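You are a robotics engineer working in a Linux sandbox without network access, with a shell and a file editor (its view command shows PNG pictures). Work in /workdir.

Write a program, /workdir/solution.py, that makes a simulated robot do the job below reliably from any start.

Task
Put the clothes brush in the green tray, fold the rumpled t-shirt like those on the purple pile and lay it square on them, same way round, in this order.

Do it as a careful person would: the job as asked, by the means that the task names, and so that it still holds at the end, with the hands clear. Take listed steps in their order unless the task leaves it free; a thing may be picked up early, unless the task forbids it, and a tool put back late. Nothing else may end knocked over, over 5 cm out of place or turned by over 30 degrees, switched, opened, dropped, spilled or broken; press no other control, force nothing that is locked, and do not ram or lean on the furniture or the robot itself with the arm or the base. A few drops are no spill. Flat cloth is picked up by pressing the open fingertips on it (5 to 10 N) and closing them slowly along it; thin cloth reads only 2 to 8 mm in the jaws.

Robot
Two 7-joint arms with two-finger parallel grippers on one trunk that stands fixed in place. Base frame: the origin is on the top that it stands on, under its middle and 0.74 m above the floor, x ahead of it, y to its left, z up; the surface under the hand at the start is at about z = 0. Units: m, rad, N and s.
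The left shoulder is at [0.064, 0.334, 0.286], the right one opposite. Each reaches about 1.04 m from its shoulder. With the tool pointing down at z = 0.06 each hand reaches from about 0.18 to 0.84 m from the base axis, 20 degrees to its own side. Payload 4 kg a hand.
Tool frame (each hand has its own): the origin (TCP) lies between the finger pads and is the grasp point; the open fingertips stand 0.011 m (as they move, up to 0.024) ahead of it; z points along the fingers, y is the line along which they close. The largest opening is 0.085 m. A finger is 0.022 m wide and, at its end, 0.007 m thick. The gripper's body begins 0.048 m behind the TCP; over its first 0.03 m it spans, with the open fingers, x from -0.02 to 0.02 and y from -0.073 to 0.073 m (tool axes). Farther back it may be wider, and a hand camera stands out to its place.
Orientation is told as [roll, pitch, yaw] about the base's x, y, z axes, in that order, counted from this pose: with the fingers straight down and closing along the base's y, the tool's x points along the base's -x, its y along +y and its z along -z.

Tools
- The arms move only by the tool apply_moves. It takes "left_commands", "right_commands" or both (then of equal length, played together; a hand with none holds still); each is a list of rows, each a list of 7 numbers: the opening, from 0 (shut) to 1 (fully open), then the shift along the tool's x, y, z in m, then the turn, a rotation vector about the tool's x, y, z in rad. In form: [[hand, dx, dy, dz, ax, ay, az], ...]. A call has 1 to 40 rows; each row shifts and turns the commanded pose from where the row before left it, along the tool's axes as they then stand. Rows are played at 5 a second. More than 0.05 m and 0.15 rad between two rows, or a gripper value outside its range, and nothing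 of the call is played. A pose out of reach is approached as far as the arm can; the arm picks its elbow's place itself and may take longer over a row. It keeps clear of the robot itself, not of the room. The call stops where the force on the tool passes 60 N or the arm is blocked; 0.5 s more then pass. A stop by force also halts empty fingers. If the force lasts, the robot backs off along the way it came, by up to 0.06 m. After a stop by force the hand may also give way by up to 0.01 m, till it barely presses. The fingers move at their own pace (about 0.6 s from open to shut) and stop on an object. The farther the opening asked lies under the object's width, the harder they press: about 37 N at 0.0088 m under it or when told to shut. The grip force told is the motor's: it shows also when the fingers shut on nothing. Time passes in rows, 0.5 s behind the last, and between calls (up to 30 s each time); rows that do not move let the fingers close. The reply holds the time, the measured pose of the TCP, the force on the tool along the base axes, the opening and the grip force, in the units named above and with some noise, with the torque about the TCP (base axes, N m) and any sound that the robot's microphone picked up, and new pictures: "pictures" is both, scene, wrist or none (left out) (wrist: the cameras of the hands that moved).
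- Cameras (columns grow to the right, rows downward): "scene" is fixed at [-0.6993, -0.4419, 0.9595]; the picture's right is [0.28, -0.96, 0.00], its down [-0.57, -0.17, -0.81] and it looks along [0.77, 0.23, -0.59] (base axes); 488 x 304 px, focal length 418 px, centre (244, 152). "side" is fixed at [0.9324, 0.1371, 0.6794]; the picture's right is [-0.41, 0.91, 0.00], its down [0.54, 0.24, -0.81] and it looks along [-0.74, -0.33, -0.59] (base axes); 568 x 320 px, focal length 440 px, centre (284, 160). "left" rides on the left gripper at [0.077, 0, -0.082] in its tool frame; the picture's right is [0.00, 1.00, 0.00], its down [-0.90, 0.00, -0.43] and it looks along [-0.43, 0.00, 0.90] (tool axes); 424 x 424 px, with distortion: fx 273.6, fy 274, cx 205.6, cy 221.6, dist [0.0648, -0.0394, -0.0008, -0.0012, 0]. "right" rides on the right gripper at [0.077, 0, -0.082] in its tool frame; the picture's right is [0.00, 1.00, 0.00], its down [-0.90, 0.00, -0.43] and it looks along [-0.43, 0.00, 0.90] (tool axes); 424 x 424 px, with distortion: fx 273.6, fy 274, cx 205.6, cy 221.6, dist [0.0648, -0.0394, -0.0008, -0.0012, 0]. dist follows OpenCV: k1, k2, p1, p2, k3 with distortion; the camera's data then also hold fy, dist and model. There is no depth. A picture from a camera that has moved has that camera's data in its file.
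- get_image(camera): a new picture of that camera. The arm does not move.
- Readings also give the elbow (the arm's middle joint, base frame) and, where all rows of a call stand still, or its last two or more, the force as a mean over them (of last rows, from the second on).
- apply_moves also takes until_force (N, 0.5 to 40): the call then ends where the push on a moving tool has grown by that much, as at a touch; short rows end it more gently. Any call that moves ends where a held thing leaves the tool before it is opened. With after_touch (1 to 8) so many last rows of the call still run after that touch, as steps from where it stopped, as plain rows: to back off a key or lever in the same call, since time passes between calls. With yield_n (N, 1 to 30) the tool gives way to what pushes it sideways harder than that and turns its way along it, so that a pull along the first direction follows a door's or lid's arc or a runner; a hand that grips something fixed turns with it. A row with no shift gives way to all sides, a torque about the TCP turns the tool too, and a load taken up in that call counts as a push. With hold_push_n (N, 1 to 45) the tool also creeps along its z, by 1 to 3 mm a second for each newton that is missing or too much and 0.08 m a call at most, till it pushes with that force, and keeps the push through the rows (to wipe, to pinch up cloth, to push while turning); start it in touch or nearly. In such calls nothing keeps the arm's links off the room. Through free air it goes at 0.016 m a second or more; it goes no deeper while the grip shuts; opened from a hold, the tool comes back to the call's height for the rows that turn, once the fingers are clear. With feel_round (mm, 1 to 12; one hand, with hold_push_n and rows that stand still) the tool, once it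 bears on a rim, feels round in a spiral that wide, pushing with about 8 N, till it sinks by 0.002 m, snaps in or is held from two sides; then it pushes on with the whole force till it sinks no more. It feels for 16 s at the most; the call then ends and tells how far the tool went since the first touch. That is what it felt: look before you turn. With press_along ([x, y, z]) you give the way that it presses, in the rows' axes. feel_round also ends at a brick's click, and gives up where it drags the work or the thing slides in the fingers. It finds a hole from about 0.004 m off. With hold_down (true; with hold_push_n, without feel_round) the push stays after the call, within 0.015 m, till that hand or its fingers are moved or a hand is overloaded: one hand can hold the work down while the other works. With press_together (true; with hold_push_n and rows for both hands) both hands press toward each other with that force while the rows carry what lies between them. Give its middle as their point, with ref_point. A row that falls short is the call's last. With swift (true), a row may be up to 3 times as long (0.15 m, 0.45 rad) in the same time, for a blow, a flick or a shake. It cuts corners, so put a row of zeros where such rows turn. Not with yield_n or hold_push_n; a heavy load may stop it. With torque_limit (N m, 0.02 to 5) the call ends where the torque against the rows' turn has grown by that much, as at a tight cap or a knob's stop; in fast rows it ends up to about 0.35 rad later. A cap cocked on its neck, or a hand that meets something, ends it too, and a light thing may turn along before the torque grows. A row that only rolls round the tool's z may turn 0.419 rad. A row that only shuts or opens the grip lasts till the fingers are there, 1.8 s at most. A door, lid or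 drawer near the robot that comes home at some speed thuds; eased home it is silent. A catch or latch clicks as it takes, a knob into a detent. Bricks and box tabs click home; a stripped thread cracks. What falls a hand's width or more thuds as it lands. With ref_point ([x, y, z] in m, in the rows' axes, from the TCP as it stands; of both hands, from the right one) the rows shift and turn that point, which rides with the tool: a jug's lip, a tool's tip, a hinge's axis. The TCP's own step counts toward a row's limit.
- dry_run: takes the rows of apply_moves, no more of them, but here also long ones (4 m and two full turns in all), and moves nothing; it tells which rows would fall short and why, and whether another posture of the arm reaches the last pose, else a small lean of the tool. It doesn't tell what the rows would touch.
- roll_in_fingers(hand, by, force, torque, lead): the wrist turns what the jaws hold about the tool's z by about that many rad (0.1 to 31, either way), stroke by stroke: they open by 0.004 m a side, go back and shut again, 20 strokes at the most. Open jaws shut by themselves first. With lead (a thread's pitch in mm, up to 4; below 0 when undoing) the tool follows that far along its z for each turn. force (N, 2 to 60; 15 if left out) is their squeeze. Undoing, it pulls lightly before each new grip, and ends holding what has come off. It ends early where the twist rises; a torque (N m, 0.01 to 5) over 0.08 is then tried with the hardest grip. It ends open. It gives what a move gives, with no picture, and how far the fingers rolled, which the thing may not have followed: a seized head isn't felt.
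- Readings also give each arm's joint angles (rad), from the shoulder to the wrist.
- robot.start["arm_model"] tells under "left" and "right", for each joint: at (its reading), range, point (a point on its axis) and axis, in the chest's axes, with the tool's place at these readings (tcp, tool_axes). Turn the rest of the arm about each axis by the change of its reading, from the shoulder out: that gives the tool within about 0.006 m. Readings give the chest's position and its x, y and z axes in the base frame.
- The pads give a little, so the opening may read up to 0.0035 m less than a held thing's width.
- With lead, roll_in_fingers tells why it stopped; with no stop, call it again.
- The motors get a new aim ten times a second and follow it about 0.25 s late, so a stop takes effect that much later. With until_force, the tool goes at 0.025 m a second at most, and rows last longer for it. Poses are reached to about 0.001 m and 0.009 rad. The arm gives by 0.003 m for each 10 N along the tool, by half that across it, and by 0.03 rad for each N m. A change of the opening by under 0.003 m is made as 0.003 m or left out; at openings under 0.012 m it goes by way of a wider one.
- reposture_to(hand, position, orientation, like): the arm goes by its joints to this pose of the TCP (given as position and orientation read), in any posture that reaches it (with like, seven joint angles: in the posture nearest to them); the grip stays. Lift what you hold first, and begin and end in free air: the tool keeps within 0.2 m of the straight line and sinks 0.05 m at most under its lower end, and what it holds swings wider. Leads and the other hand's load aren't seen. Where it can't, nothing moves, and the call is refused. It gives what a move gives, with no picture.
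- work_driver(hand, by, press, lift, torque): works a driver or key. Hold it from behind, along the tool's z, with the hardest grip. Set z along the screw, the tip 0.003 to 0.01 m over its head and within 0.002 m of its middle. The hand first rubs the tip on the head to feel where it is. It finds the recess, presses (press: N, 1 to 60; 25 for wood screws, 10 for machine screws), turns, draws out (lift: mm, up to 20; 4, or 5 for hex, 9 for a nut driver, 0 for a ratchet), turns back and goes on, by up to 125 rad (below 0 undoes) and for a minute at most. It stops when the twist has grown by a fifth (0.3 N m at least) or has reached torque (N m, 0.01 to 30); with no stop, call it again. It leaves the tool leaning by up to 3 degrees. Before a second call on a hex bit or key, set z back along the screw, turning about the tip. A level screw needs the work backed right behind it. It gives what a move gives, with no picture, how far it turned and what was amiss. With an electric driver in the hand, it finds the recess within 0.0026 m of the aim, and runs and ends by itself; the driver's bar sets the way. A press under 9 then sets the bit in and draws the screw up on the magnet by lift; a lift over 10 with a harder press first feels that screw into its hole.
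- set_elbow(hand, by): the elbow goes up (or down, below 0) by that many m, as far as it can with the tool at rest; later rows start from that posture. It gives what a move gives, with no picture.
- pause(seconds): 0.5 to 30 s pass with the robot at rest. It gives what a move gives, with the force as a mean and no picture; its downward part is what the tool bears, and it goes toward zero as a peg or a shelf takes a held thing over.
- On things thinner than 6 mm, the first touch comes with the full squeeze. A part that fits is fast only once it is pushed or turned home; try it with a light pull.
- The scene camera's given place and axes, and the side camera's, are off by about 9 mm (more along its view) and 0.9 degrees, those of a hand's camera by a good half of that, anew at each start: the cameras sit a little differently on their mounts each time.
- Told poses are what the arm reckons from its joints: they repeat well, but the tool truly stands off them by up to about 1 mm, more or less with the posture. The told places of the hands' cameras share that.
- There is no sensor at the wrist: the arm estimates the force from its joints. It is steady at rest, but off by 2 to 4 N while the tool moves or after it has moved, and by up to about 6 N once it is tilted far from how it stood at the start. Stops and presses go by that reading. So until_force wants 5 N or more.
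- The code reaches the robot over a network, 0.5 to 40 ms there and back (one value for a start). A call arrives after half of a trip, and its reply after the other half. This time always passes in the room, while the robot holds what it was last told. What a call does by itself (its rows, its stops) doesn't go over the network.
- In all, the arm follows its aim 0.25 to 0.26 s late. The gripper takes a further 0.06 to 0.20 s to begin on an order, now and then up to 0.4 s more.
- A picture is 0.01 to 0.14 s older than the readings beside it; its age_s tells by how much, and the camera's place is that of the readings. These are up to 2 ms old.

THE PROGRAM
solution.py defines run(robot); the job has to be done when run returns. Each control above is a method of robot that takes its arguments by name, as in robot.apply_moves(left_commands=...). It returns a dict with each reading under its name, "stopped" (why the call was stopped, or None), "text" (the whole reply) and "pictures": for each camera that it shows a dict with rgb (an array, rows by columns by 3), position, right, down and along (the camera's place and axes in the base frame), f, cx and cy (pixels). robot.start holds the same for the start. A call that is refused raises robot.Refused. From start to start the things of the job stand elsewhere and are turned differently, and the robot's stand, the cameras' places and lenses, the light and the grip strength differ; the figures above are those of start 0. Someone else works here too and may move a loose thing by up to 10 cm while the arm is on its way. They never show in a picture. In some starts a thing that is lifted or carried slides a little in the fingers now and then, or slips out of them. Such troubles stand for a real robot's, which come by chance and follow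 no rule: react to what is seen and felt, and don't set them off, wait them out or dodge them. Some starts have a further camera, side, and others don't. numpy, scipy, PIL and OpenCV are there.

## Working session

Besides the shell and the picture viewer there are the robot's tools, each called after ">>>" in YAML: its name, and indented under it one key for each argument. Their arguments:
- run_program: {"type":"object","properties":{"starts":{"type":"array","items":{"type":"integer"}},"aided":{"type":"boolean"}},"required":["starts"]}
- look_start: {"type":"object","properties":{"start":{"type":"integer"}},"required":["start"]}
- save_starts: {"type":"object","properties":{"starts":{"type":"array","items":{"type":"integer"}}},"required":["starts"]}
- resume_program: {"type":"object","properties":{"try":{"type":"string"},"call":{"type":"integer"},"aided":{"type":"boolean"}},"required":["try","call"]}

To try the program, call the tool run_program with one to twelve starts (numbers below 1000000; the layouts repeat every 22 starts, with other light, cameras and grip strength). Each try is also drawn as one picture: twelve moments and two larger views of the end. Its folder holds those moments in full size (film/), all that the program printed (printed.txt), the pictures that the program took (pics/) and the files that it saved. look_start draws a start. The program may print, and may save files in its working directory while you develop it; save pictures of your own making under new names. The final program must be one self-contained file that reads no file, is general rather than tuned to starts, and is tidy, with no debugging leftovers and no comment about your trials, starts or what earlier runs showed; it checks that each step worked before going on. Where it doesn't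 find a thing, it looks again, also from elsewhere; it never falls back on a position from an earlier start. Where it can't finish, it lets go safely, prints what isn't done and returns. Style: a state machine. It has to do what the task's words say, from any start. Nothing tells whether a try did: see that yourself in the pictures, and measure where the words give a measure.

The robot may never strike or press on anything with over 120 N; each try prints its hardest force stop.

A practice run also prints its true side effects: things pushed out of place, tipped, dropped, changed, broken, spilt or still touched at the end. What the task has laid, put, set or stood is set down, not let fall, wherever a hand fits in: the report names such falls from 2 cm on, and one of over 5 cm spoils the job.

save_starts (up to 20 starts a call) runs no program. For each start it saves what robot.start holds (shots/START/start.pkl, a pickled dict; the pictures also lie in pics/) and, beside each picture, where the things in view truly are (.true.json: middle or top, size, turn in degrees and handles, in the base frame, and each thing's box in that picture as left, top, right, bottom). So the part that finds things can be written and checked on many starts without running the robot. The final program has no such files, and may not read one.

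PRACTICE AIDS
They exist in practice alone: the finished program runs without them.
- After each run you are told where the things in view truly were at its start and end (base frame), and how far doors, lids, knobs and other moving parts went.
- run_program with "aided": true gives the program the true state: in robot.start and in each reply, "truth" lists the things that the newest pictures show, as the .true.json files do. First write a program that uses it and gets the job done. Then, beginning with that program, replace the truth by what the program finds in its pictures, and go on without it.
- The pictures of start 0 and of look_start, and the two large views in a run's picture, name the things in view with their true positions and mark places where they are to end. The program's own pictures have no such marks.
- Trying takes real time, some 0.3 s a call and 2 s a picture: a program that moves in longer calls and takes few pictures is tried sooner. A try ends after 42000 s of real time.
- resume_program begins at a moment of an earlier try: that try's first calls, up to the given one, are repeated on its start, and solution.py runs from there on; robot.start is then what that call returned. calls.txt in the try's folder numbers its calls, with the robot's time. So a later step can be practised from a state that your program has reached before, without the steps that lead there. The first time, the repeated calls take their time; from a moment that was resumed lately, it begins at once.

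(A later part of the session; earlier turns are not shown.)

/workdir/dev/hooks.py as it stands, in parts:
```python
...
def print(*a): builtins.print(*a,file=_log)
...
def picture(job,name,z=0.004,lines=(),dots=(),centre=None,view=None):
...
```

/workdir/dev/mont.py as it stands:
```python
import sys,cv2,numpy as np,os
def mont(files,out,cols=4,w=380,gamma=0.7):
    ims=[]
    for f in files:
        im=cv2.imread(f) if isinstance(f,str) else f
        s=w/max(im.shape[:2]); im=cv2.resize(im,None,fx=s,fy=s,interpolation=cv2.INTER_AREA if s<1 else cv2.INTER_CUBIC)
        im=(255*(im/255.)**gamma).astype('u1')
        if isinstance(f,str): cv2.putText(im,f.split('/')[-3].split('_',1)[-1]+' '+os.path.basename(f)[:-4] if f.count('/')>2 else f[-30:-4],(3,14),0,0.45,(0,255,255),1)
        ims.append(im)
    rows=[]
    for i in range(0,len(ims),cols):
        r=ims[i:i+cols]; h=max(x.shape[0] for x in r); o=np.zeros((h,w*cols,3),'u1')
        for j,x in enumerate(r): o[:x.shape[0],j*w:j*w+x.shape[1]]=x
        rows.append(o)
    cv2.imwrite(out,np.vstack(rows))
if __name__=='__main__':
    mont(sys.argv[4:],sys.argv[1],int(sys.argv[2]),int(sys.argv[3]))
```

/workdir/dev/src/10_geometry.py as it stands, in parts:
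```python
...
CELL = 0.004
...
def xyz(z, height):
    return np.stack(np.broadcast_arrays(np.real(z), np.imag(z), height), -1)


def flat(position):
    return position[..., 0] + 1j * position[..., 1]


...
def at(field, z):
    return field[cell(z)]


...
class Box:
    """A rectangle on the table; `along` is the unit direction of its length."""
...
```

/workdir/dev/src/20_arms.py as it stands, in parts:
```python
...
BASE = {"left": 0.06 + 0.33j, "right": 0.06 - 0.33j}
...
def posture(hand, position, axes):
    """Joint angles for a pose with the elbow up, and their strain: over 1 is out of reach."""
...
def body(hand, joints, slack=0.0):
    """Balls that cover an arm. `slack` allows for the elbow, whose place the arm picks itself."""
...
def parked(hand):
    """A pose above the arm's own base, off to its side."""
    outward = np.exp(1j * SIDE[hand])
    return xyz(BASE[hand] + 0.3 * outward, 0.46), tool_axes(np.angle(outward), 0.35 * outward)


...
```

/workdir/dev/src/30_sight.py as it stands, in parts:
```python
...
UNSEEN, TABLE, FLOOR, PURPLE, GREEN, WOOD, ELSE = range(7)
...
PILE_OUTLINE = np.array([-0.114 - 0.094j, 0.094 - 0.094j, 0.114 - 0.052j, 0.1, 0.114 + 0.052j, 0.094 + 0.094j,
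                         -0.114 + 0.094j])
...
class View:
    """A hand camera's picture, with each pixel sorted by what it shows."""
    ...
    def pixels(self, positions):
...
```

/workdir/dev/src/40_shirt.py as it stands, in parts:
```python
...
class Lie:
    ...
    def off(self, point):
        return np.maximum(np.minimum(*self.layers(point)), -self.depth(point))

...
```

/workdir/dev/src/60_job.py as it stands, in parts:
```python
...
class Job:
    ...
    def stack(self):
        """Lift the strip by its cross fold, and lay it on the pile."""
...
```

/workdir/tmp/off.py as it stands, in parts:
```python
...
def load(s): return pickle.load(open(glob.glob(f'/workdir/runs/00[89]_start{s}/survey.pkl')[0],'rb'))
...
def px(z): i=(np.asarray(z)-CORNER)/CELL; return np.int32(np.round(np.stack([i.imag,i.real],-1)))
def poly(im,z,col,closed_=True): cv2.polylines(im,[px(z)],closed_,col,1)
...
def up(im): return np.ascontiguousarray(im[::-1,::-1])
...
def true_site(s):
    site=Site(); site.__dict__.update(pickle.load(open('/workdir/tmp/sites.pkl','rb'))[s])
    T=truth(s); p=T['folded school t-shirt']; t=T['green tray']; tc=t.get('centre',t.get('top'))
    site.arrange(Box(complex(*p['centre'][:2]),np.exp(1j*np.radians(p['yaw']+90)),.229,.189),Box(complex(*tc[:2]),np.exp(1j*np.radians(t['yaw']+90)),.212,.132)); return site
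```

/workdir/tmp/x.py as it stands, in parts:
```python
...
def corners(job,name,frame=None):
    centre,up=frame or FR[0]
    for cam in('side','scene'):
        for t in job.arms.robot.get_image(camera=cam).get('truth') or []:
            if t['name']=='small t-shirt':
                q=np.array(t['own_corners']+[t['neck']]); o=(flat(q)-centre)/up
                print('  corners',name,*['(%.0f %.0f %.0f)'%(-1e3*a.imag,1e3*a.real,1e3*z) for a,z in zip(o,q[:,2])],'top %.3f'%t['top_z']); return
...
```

View /workdir/tmp/a.png

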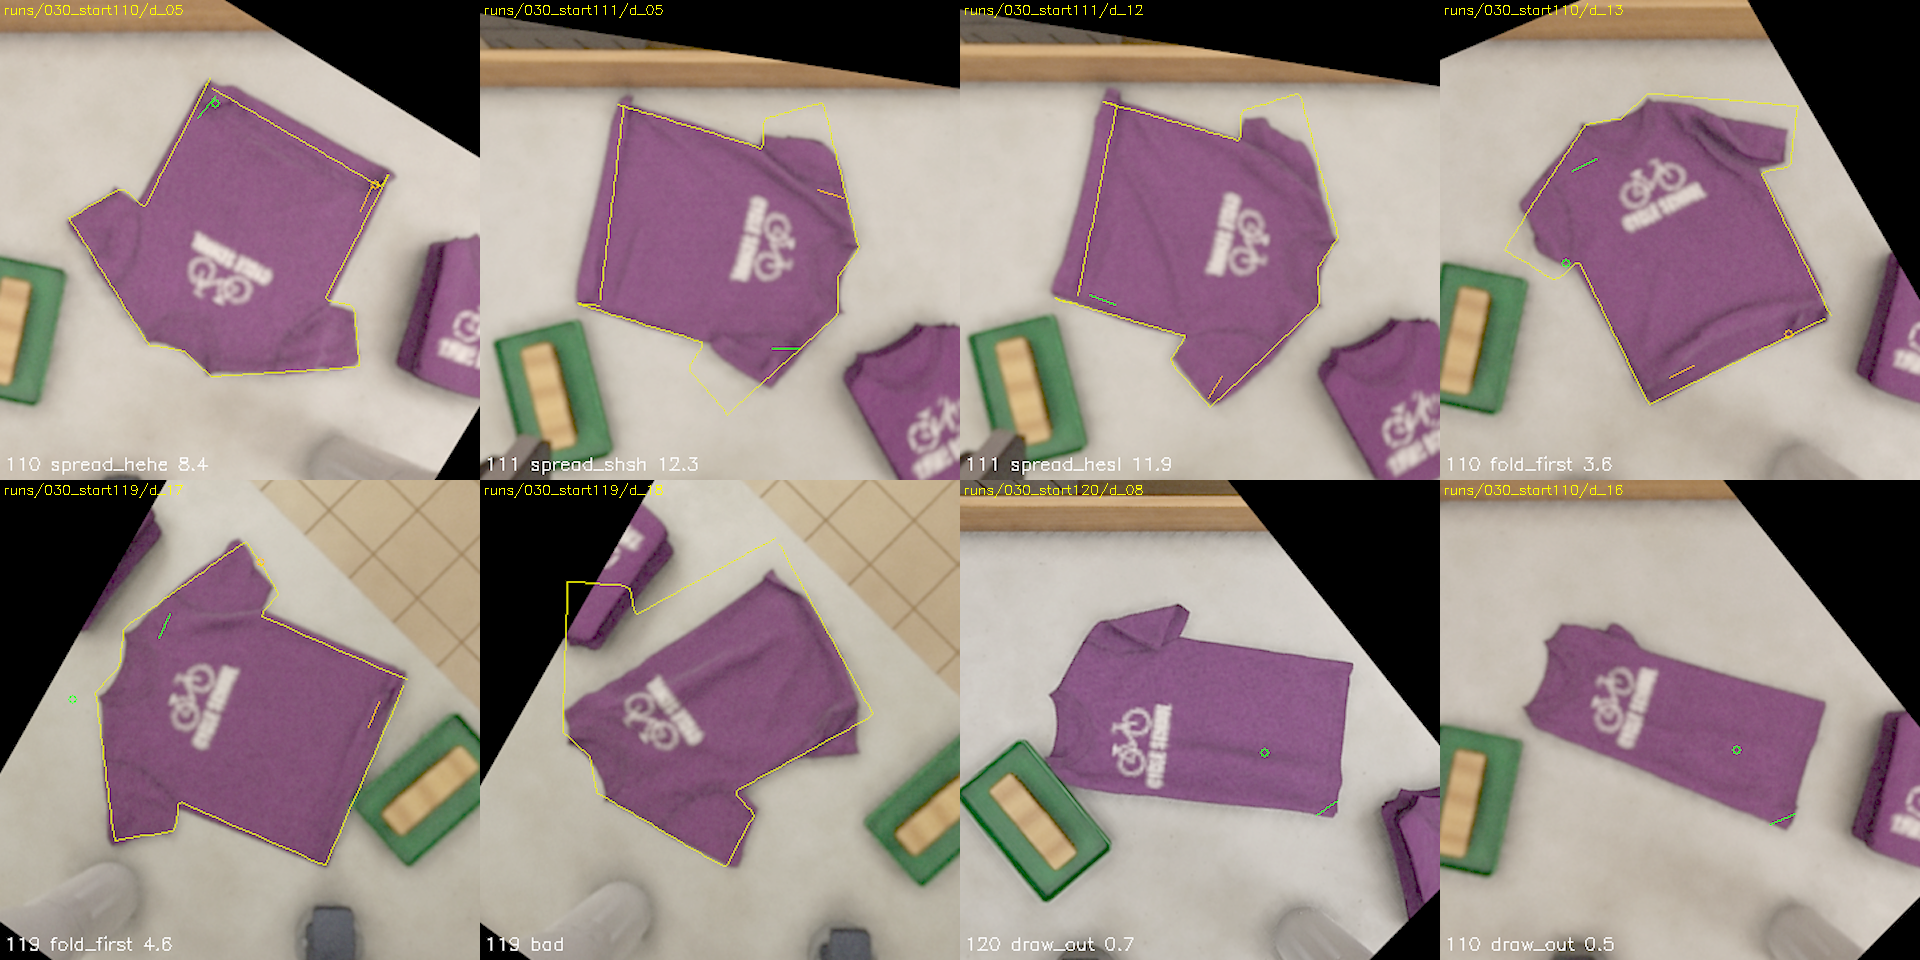

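```bash
cd /workdir && for s in 110 111 116 119 120; do grep -B7 -A1 -E "^(spread|fold_first): " runs/030_start$s/log.txt | grep -v "repost\|^--" | grep -E "swift|stopped|miss|^spread|^fold|n3[0-9]|!" | cut -c1-260 | sed "s/^/$s/"; done; for p in "110 18" "111 12" "111 21" "116 15" "120 24"; do set -- $p; grep -B2 "picture $2 " runs/030_start$1/log.txt | head -2| sed "s/^/$1/"; done; grep -B2 -A11 "picture 15 " runs/030_start115/log.txt | cut -c1-200
```

```text
110   t901.7 +2.4 r33 n9 swift l [0.541 -0.110 0.543] F[-1 1 -0] w2.7 dq[-0.0 0.0 -0.0] r [0.408 -0.348 0.542] F[1 -1 0] w4.7 dq[0.1 -0.1 -0.0]  
110   t905.8 +2.8 r29 n26 swift l [0.692 0.166 0.538] F[0 -0 -0] w2.7 dq[-0.1 0.3 -0.2] r [0.804 -0.109 0.535] F[1 1 3] w4.7 dq[-0.0 0.1 -0.0] miss 746 stopped in row 12 (right hand): the force on the tool passed its limit at 100 N (the readings are from after t
110      ! stops so far: 1, the hardest at 100 N
110spread: stopped in row 12 (right hand): the force on the tool passed its limit at 100 N (the readings are from after the stop); the commanded pose is now the measured one
111   t636.9 +2.8 r40 n10 swift l [0.480 0.418 0.543] F[-8 -9 0] w3.2 dq[-0.2 0.3 -0.1] r [0.321 0.209 0.545] F[5 9 -2] w3.2 dq[0.0 -0.1 0.1]  
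111   t638.1 +1.2 r13 n2 until l [0.480 0.417 0.544] F[-7 -7 -0] w3.2 dq[-0.2 0.3 -0.1] r [0.321 0.207 0.544] F[5 8 -2] w3.2 dq[0.0 -0.1 0.1] miss 25 stopped in row 2 (left hand): the force on the tool changed by as much as was asked
111   t644.6 +6.5 r85 n30 swift l [0.286 -0.182 0.031] F[3 -4 10] w3.2 dq[0.1 -0.1 0.1] r [0.336 -0.429 0.039] F[-1 4 -2] w3.2 dq[0.1 -0.2 0.2] miss 25 
111spread: a pose was out of reach
111   t1054.1 +3.2 r51 n10 swift l [0.381 0.277 0.544] F[-1 2 1] w3.5 dq[-0.0 0.0 0.0] r [0.627 0.175 0.540] F[-3 -0 -2] w4.1 dq[-0.1 0.1 -0.1]  
111   t1060.1 +4.0 r63 n29 swift l [0.850 0.197 0.530] F[-4 -0 5] w3.5 dq[0.0 -0.1 0.1] r [0.636 -0.018 0.443] F[0 4 -2] w4.1 dq[0.1 -0.1 0.1] miss 715 stopped in row 18 (left hand): the arm was blocked (hand on something outside)
111      ! stops so far: 1
111spread: stopped in row 18 (left hand): the arm was blocked (hand on something outside); the commanded pose is now the measured one
111   t1062.3 +2.2 r28 n1 l [0.849 0.198 0.540] F[-2 2 8] w62.9 dq[0.0 -0.1 0.1] miss 10 
116   t780.6 +1.5 r9 n4 l [0.679 -0.253 0.062] F[-1 1 2] w23.6 dq[0.0 -0.7 0.7] r [0.435 -0.509 0.074] F[0 1 -0] w24.5 dq[0.3 -0.5 0.3] miss 112 
116      ! left hand out of reach, approached as far as the arm can: row 1 (row 1: joint 4 at its end (1 is at the shoulder); short by 0.012 m and 0.0 rad)
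116fold_first: a pose was out of reach
119   t246.8 +2.8 r52 n10 swift l [0.215 0.168 0.543] F[19 -5 0] w2.7 dq[0.2 -0.1 -0.1] r [0.455 0.119 0.543] F[-19 4 -2] w2.5 dq[0.1 -0.2 0.1] miss 16 
119   t247.9 +1.1 r20 n2 until l [0.189 0.172 0.544] F[0 -2 0] w2.7 dq[0.3 -0.1 -0.1] r [0.486 0.108 0.544] F[1 2 -1] w0.0 dq[0.1 -0.3 0.2] miss 16 stopped in row 2 (right hand): the held thing left the tool
119spread: the cloth is not in the fingers
119   t569.8 +3.3 r31 n9 swift l [0.191 0.223 0.544] F[-2 -2 -1] w4.0 dq[-0.1 0.0 0.0] r [0.404 0.054 0.541] F[1 0 -2] w0.0 dq[0.1 -0.1 0.0]  
119spread: the cloth is not in the fingers
120   t1061.8 +2.5 r37 n9 swift l [0.232 -0.163 0.542] F[-2 -0 -1] w3.6 dq[-0.0 0.1 -0.0] r [0.487 -0.239 0.543] F[-1 -1 -2] w3.6 dq[0.0 -0.0 0.0]  
120   t1066.7 +3.7 r46 n27 swift l [0.581 0.093 0.451] F[2 -4 0] w3.6 dq[-0.1 0.2 -0.1] r [0.791 -0.123 0.540] F[-7 2 2] w3.6 dq[0.1 -0.2 0.2] miss 726 stopped in row 16 (right hand): the arm was blocked
120      ! stops so far: 1
120spread: stopped in row 16 (right hand): the arm was blocked; the commanded pose is now the measured one
110  plan left (0.609,-0.171) -> (0.200,-0.080) lean 0.30 max 0.66 end 0.20 cost 9.72
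110  plan right (0.466,-0.424) -> (0.336,-0.344) lean 0.20 max 1.01 end 0.32 cost 9.72
111  plan left (0.390,0.433) -> (0.254,-0.166) lean 0.07 max 0.93 end 0.42 cost 11.87
111  plan right (0.258,0.264) -> (0.347,-0.449) lean 0.00 max 1.03 end 0.44 cost 11.87
111  plan left (0.378,0.181) -> (0.435,0.497) lean 0.08 max 1.02 end 0.42 cost 10.75
111  plan right (0.627,0.083) -> (0.258,0.257) lean 0.03 max 0.87 end 0.20 cost 10.75
116  plan left (0.282,-0.318) -> (0.659,-0.234) lean 0.26 max 0.92 end 0.47 cost 19.57
116  plan right (0.529,-0.071) -> (0.413,-0.488) lean 0.13 max 0.81 end 0.24 cost 19.57
120  plan left (0.210,-0.097) -> (0.195,-0.187) lean 0.00 max 0.59 end 0.20 cost 12.22
120  plan right (0.486,-0.173) -> (0.369,-0.426) lean 0.00 max 0.96 end 0.23 cost 12.22
  plan right (0.454,0.001) -> (0.459,0.000) lean 0.00 max 0.40 end 0.00 cost 0.92
  plan left (0.260,0.288) -> (0.265,0.291) lean 0.39 max 0.44 end 0.44 cost 0.92
picture 15 fold_second 0.9
   t776.8 r4 repost r [0.454 0.002 0.133] dq 0.02 
   t781.4 r3 repost l [0.285 0.249 0.136] dq 0.04 
   t782.5 +1.1 r1 n1 l [0.285 0.249 0.136] F[1 2 2] w40.1 dq[0.0 -0.0 0.0] r [0.454 0.002 0.134] F[1 -1 -1] w39.4 dq[0.0 -0.0 0.0]  
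   t783.7 +1.2 r1 n3 l [0.262 0.285 0.055] F[1 1 2] w40.1 dq[-0.0 0.0 -0.0] r [0.454 0.002 0.053] F[1 -2 -1] w39.4 dq[0.0 -0.0 0.0]  
   t784.8 +1.1 r5 n3 l [0.262 0.285 0.027] F[1 0 7] w40.5 dq[-0.0 0.1 -0.0] r [0.454 0.002 0.025] F[0 -1 5] w40.1 dq[0.0 -0.0 0.0]  
   t787.5 +2.7 r32 n5 l [0.262 0.285 0.029] F[0 0 4] w3.1 dq[-0.0 0.0 -0.0] r [0.455 0.003 0.027] F[0 1 3] w3.7 dq[0.0 -0.0 0.0]  
   t791.3 +3.8 r54 n16 l [0.264 0.291 0.035] F[2 1 2] w3.1 dq[0.0 -0.0 0.0] r [0.460 0.001 0.034] F[1 0 2] w3.1 dq[0.0 -0.0 0.0]  
   t792.4 +1.1 r14 n1 l [0.264 0.291 0.035] F[0 1 1] w24.5 dq[0.0 -0.0 0.0] r [0.459 0.001 0.033] F[1 -0 -0] w24.5 dq[0.0 -0.0 0.0]  
   t793.4 +1.0 r11 n2 l [0.239 0.275 0.040] F[3 3 -0] w24.5 dq[0.0 -0.0 0.0] r [0.435 -0.016 0.038] F[1 -0 -0] w24.5 dq[0.0 -0.0 0.0]  
   t794.7 +1.3 r8 n3 l [0.305 0.268 0.146] F[1 2 -0] w24.5 dq[0.0 -0.0 0.0] r [0.460 0.001 0.144] F[1 -1 -0] w24.5 dq[0.0 -0.0 0.0]  
== check_strip t 794.7
```

```bash
cd /workdir && ls runs/030_start110/ | grep -v "^[dm]_" | head; ls runs/030_start110/film | head -20; ls runs/030_start110/pics | head -5;  ls runs/030_start111/pics | head -5; python3 dev/mont.py tmp/a.png 3 600 $(ls runs/030_start110/film/* | head -1) $(ls runs/030_start111/film/* | head -1) $(ls runs/030_start120/film/* | head -1)  $(ls runs/030_start116/film/* | head -1) $(ls runs/030_start118/film/* | head -1) start0/pics/000_side.png
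```

```text
calls.txt
film
film.png
log.txt
pics
printed.txt
solution.py
00_0s.png
01_44s.png
02_73s.png
03_116s.png
04_190s.png
05_263s.png
06_401s.png
07_498s.png
08_691s.png
09_952s.png
10_1059s.png
11_1178s.png
000_left.json
000_left.png
000_right.json
000_right.png
000_scene.json
000_left.json
000_left.png
000_right.json
000_right.png
000_scene.json
```

View /workdir/tmp/a.png

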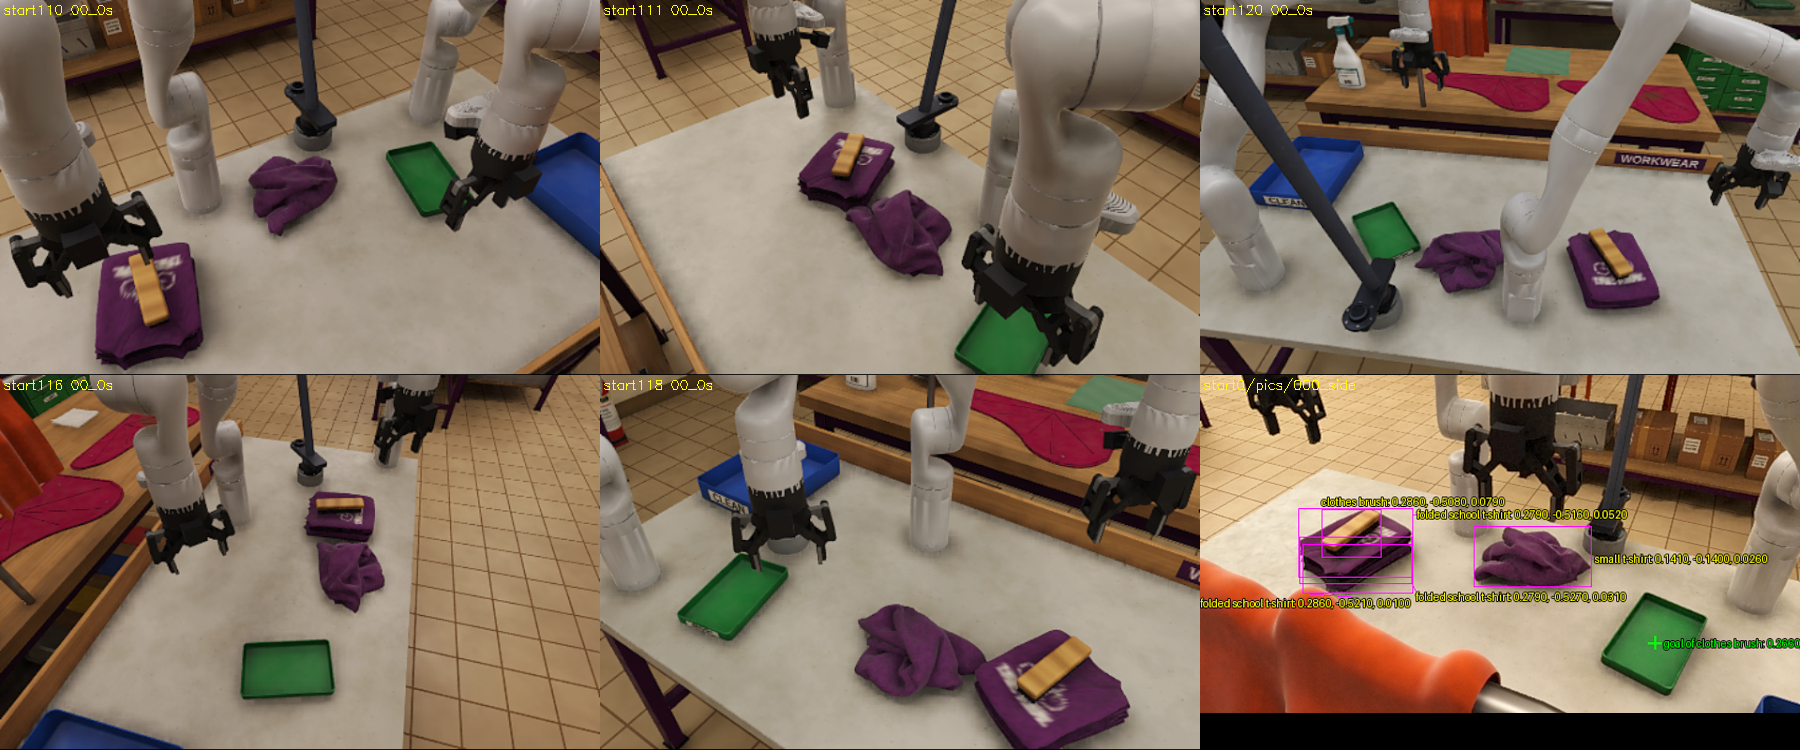

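```bash
cd /workdir && for s in 115 114 117; do sed -n '/^== stack/,/^== check_stack/p' runs/030_start$s/log.txt | grep -v "repost\|n1 \|picture\|==" | cut -c1-190; done; cat tmp/off.py; cat tmp/t_sp.py; grep -c . runs/030_start115/calls.txt
```

```text
  pile (0.548,0.435) 135 tray (0.208,-0.066)
  plan left (0.452,0.220) -> (0.649,0.410) lean 0.26 max 0.26 end 0.26 cost 2.86
  plan right (0.369,0.164) -> (0.574,0.332) lean 0.52 max 0.92 end 0.55 cost 2.86
   t833.1 +1.2 r1 n3 l [0.454 0.220 0.054] F[-2 2 1] w52.0 dq[0.0 -0.0 0.0] r [0.365 0.162 0.055] F[1 -1 -0] w52.4 dq[0.1 -0.2 0.2]  
   t834.2 +1.1 r8 n3 l [0.454 0.221 0.026] F[-3 1 8] w52.4 dq[0.0 -0.0 0.0] r [0.365 0.162 0.027] F[1 -1 3] w52.4 dq[0.2 -0.3 0.5]  
   t841.8 +7.6 r134 n5 l [0.455 0.221 0.030] F[-0 1 6] w6.5 dq[0.0 -0.0 0.0] r [0.365 0.163 0.030] F[1 -0 12] w5.1 dq[0.2 -0.3 0.5]  
   t849.3 +7.5 r128 n35 l [0.649 0.409 0.107] F[-2 3 -1] w6.5 dq[-0.1 0.2 -0.1] r [0.574 0.333 0.108] F[1 -0 0] w4.4 dq[-0.1 0.3 -0.4]  
   t851.8 +1.4 r18 n4 l [0.652 0.447 0.218] F[-2 0 0] w24.5 dq[-0.0 0.1 -0.1] r [0.549 0.280 0.218] F[1 -0 0] w23.5 dq[-0.1 0.3 -0.4]  
  pile (0.671,0.381) 111 tray (0.212,-0.094)
  plan left (0.381,0.245) -> (0.749,0.315) lean 0.00 max 0.00 end 0.00 cost 3.61
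  plan right (0.433,0.160) -> (0.648,0.278) lean 0.78 max 1.05 end 0.78 cost 3.61
   t516.8 +1.4 r1 n4 l [0.381 0.246 0.052] F[1 2 1] w51.9 dq[-0.0 0.0 -0.0] r [0.437 0.153 0.053] F[-0 1 1] w52.5 dq[-0.1 0.1 -0.1]  
   t517.9 +1.1 r12 n3 l [0.382 0.245 0.025] F[0 2 9] w51.9 dq[-0.0 0.0 -0.0] r [0.436 0.153 0.026] F[-1 1 5] w52.8 dq[-0.1 0.1 -0.1]  
   t525.4 +7.5 r178 n5 l [0.383 0.245 0.028] F[1 2 12] w6.3 dq[-0.0 0.0 -0.0] r [0.437 0.154 0.029] F[-1 2 6] w8.1 dq[-0.1 0.1 -0.1]  
   t534.3 +8.9 r216 n38 l [0.750 0.316 0.105] F[0 1 0] w6.0 dq[0.0 -0.1 0.1] r [0.648 0.278 0.107] F[-0 3 -1] w4.8 dq[0.3 -0.9 1.5]  
   t537.3 +2.1 r19 n4 l [0.741 0.337 0.215] F[2 2 0] w24.0 dq[0.1 -0.2 0.2] r [0.576 0.250 0.217] F[-1 2 -2] w24.0 dq[0.4 -1.0 1.4]  
  pile (0.228,-0.040) -153 tray (0.653,-0.485)
  plan left (0.474,-0.260) -> (0.287,0.051) lean 0.39 max 0.87 end 0.55 cost 1.91
  plan right (0.408,-0.334) -> (0.332,-0.043) lean 0.00 max 0.40 end 0.20 cost 1.91
   t478.1 +1.3 r1 n3 l [0.477 -0.257 0.054] F[1 -1 -1] w52.5 dq[0.0 -0.0 0.0] r [0.408 -0.334 0.052] F[-1 -1 -1] w52.5 dq[0.0 -0.0 0.0]  
   t479.2 +1.1 r12 n3 l [0.477 -0.257 0.027] F[1 -0 3] w52.5 dq[0.0 -0.0 0.0] r [0.408 -0.334 0.025] F[-1 -2 6] w52.5 dq[0.0 -0.0 0.0]  
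   t486.3 +7.1 r180 n5 l [0.478 -0.258 0.031] F[0 -1 4] w6.5 dq[0.0 -0.0 0.0] r [0.410 -0.334 0.028] F[0 -1 10] w6.7 dq[0.0 -0.0 0.0]  
   t494.7 +8.4 r200 n38 l [0.287 0.051 0.107] F[-1 -2 -1] w5.3 dq[-0.2 0.2 -0.1] r [0.332 -0.043 0.104] F[-2 -2 -0] w6.5 dq[-0.3 0.4 -0.3]  
   t497.1 +1.3 r21 n4 l [0.303 0.105 0.217] F[1 -2 -1] w24.0 dq[-0.3 0.4 -0.0] r [0.330 -0.044 0.214] F[-0 -1 -1] w24.5 dq[-0.4 0.5 -0.2]  
import glob,pickle,json,sys,time
sys.path.insert(0,'/workdir/dev')
from mont import mont
for f in sorted(glob.glob('/workdir/dev/src/[1-5]*.py')): exec(compile(open(f).read(),f,'exec'))
np.set_printoptions(precision=3,suppress=True,linewidth=200)
def load(s): return pickle.load(open(glob.glob(f'/workdir/runs/00[89]_start{s}/survey.pkl')[0],'rb'))
def truth(s):
    T={}
    for c in('scene','side','left','right'):
        for t in json.load(open(f'/workdir/shots/{s}/pics/000_{c}.true.json'))['things']:
            n=t['name']
            if n.startswith('folded') and t['centre'][2]<0.05: continue
            T.setdefault(n,{}).update(t)
    return T
def toolpose(p):
    y=p['right']; x=-0.902*p['down']-0.431*p['along']; R=np.stack([x,y,np.cross(x,y)],1); return p['position']-R@CAMERA_IN_TOOL,R
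def views(s):
    V=load(s); P=[r['pictures'][h] for h,r in V]; white={h:table_colour([p for p,(g,_) in zip(P[:12],V) if g==h]) for h in HANDS}; out=[]
    for i,(h,r) in enumerate(V):
        o=P[i^1] if i<12 else P[0 if h=='right' else 1]
        balls=np.vstack([body(h,posture(h,*toolpose(P[i]))[0])[:9],body(OTHER[h],posture(OTHER[h],*toolpose(o))[0],0.1),MAST_BALLS])
        out.append(View(P[i],balls,0.085,white[h]))
    return out
def px(z): i=(np.asarray(z)-CORNER)/CELL; return np.int32(np.round(np.stack([i.imag,i.real],-1)))
def poly(im,z,col,closed_=True): cv2.polylines(im,[px(z)],closed_,col,1)
def edge(im,m,col): cv2.drawContours(im,cv2.findContours(m.astype('u1'),cv2.RETR_LIST,cv2.CHAIN_APPROX_NONE)[0],-1,col,1)
def up(im): return np.ascontiguousarray(im[::-1,::-1])
PAL=np.array([(0,0,0),(200,200,200),(90,140,170),(140,30,140),(40,160,40),(0,140,255),(120,60,30)],'u1')
def true_site(s):
    site=Site(); site.__dict__.update(pickle.load(open('/workdir/tmp/sites.pkl','rb'))[s])
    T=truth(s); p=T['folded school t-shirt']; t=T['green tray']; tc=t.get('centre',t.get('top'))
    site.arrange(Box(complex(*p['centre'][:2]),np.exp(1j*np.radians(p['yaw']+90)),.229,.189),Box(complex(*tc[:2]),np.exp(1j*np.radians(t['yaw']+90)),.212,.132)); return site
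exec(open('/workdir/tmp/off.py').read())
for s in map(int,sys.argv[2:]):
    site=true_site(s); t=time.time(); st=Strategy(site)
    def best(group):
        R=[]
        for hang in group:
            L=st.lays[st.kind(hang)]; c=L.cost+st.outlook[hang]
            if len(c): k=c.argmin(); o=st.spreader(hang)(np.append(OUTLINE,[0,0.3j]))[:,k]; R.append((c[k],hang,o[:-2],L.cost[k],np.degrees(np.angle(o[-1]-o[-2]))))
        return sorted(R,key=lambda r:r[0])
    F,H=best(FOLDS),best(HANGS)
    im=np.where(site.surface[...,None],[200,200,200],[90,140,170]).astype('u1'); im[site.obstacles[0][0]<0]=(30,60,110)
    poly(im,site.pile.centre+site.pile.along*PILE_OUTLINE,(140,30,140)); poly(im,site.tray.corners(),(40,160,40))
    for b in BASE.values(): cv2.circle(im,px(b).tolist(),12,(0,0,0),1)
    poly(im,H[0][2],(255,0,0)); poly(im,F[0][2],(0,0,255))
    im=up(im)[40:320,50:500].copy(); cv2.imwrite('/workdir/tmp/w/sp_%02d.png'%s,im)
    f=lambda R:' '.join('%s%s%+d %.1f(%.1f)@%.0f'%(r[1][0][0][:2],r[1][1][0][:2],r[1][0][1],r[0],r[3],r[4]) for r in R)
    print(s,'%.0fs'%(time.time()-t),f(F[:3]),'|',f(H[:2]),flush=True)
360
```

```bash
cd /workdir
cat > tmp/t_tall.py <<'E'
exec(open('/workdir/tmp/off.py').read())
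ims=[]
for s in (0,1,2,7,3,4,9,14):
    site=true_site(s); furn=site.obstacles[0][0]
    d,idx=ndimage.distance_transform_edt(~site.surface,return_indices=True)
    tall=(d*CELL>0.12)&(furn[idx[0],idx[1]]<0.04)
    im=np.where(site.surface[...,None],[200,200,200],[90,140,170]).astype('u1'); im[furn<0]=(30,60,110); im[tall]=im[tall]//2+np.uint8([0,0,110])
    for h,b in BASE.items():
        cv2.circle(im,px(b).tolist(),105,(0,0,0),1)
        for ball in body(h,posture(h,*parked(h))[0]): cv2.circle(im,px(flat(ball)).tolist(),int(ball[3]/CELL),(255,0,0),1)
    poly(im,site.pile.corners(),(140,30,140)); poly(im,site.tray.corners(),(40,160,40))
    for z in {0:[.804-.109j,.791-.123j],1:[.85+.197j]}.get(s,[]): cv2.circle(im,px(z).tolist(),4,(0,255,255),-1); print(s,at(d,z)*CELL)
    im=up(im).copy(); cv2.putText(im,str(s),(5,25),0,0.9,(255,255,255),2); ims.append(im)
mont(ims,'/workdir/tmp/a.png',4,450)
E
python3 tmp/t_tall.py
```

```text
0 0.092
0 0.08
1 0.14400000000000002
```

View /workdir/tmp/a.png

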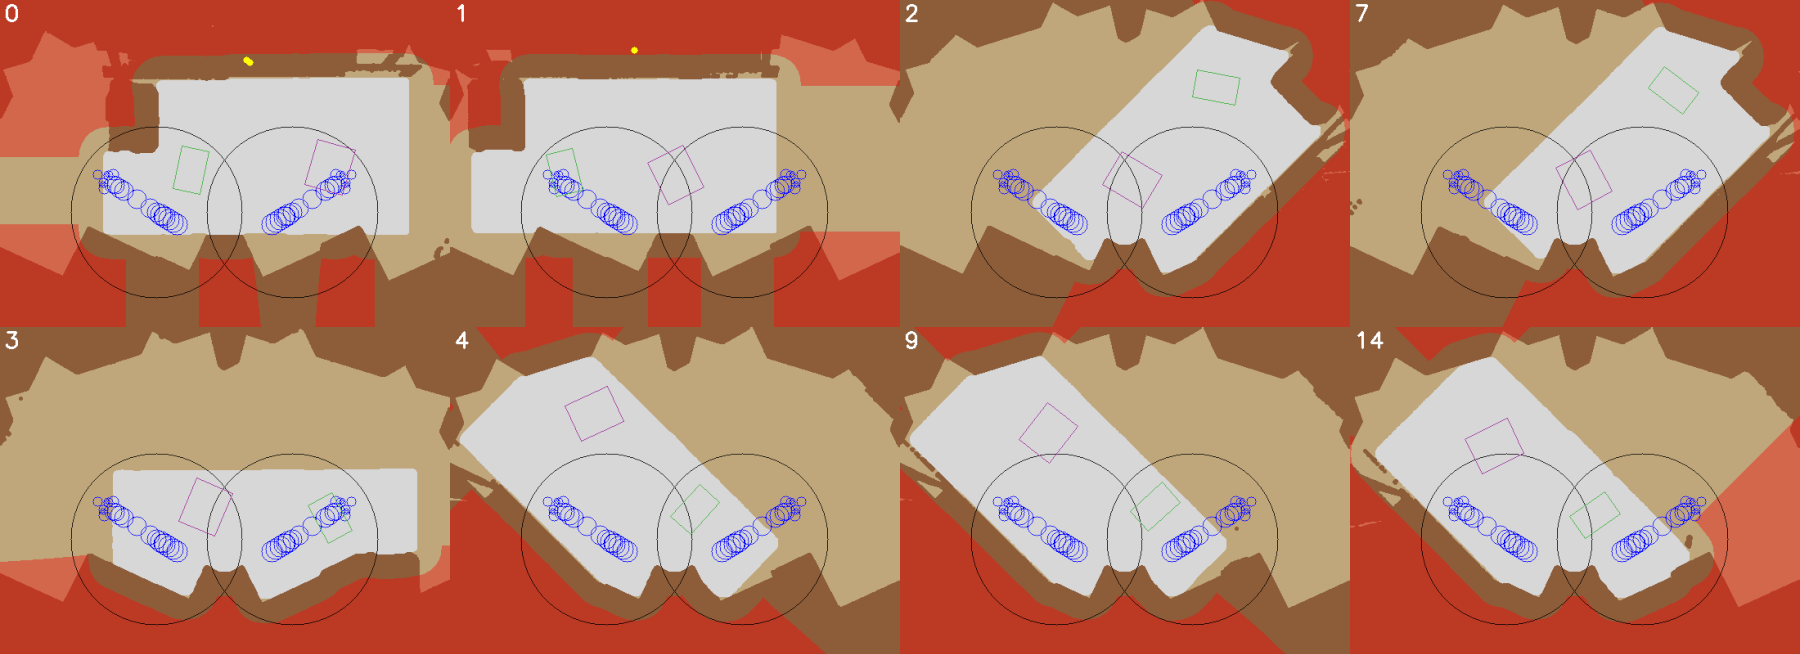

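```bash
cd /workdir && cat > tmp/t_pile.py <<'E'
exec(open('/workdir/tmp/off.py').read())
T={112:(.218,-.038,149),114:(.674,.391,25),115:(.551,.422,42),117:(.219,-.046,118),121:(.249,-.107,119)}
def pview(f):
    p,axes,labels,pile=pickle.load(open(f,'rb')); v=View.__new__(View); v.picture,v.axes,v.labels,v.position=p,axes,labels,np.array(p['position']); return v,Box(**pile)
ims=[]
if __name__=='__main__':
  for s,(x,y,a) in T.items():
    v,pile=pview(sorted(glob.glob(f'/workdir/runs/030_start{s}/p_*before.pkl'))[-1]); c,al=complex(x,y),np.exp(1j*np.radians(a+90))
    N=360; size=.3; t=np.linspace(-size/2,size/2,N); fine=c+al*(-t[:,None]-1j*t[None,:])
    im=cv2.remap(v.picture['rgb'],*v.pixels(xyz(fine,0.058)),cv2.INTER_CUBIC)[:,:,::-1].copy(); L=cv2.remap(v.labels,*v.pixels(xyz(fine,0.06)),cv2.INTER_NEAREST)
    own=(fine-c)/al; e=own[(np.abs(own.real)<.095)&(np.abs(own.imag)<.072)&np.isin(L,(TABLE,ELSE))]
    q=PILE_OUTLINE; cv2.polylines(im,[np.int32(np.round(np.stack([-q.imag/size+.5,-q.real/size+.5],-1)*(N-1)))],True,(0,255,255),1); ims.append(np.uint8(255*(im/255)**0.6))
    print(s,'eye',np.round((flat(v.position)-c)/al,3),'fit',np.round((pile.centre-c)/al,3),'%.1f'%np.degrees(np.angle(pile.along/al)),'print',np.round(e.mean(),3),np.quantile(e.real,[.01,.99]),np.quantile(e.imag,[.01,.99]))
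  mont(ims,'/workdir/tmp/a.png',5,360)
E
python3 tmp/t_pile.py; grep -h squint runs/030_start11[2457]/log.txt runs/030_start121/log.txt | tr '\n' ' '
```

```text
112 eye (0.077+0.132j) fit (0.002+0.007j) -1.5 print (-0.042+0.003j) [-0.068  0.008] [-0.056  0.061]
114 eye (-0.041+0.056j) fit (-0.007+0.007j) -4.5 print (-0.038+0.004j) [-0.073  0.095] [-0.066  0.065]
115 eye (0.154+0.061j) fit (0.012-0.006j) 3.3 print (-0.039+0.004j) [-0.064  0.01 ] [-0.055  0.061]
117 eye (-0.19-0.115j) fit (-0.011-0.002j) -1.2 print (-0.027-0.001j) [-0.073  0.095] [-0.066  0.067]
121 eye (0.004-0.098j) fit (-0.004-0.002j) -2.7 print (-0.042+0.003j) [-0.069  0.008] [-0.056  0.062]
squint (-1.868,-2.201) squint (2.624,-4.107) squint (-7.467,3.321) squint (5.896,0.494) squint (-3.750,9.279) squint (-7.737,1.060) squint (7.291,-3.065) squint (8.445,-5.569) squint (-1.747,-7.019) squint (-1.862,-6.761) 
```

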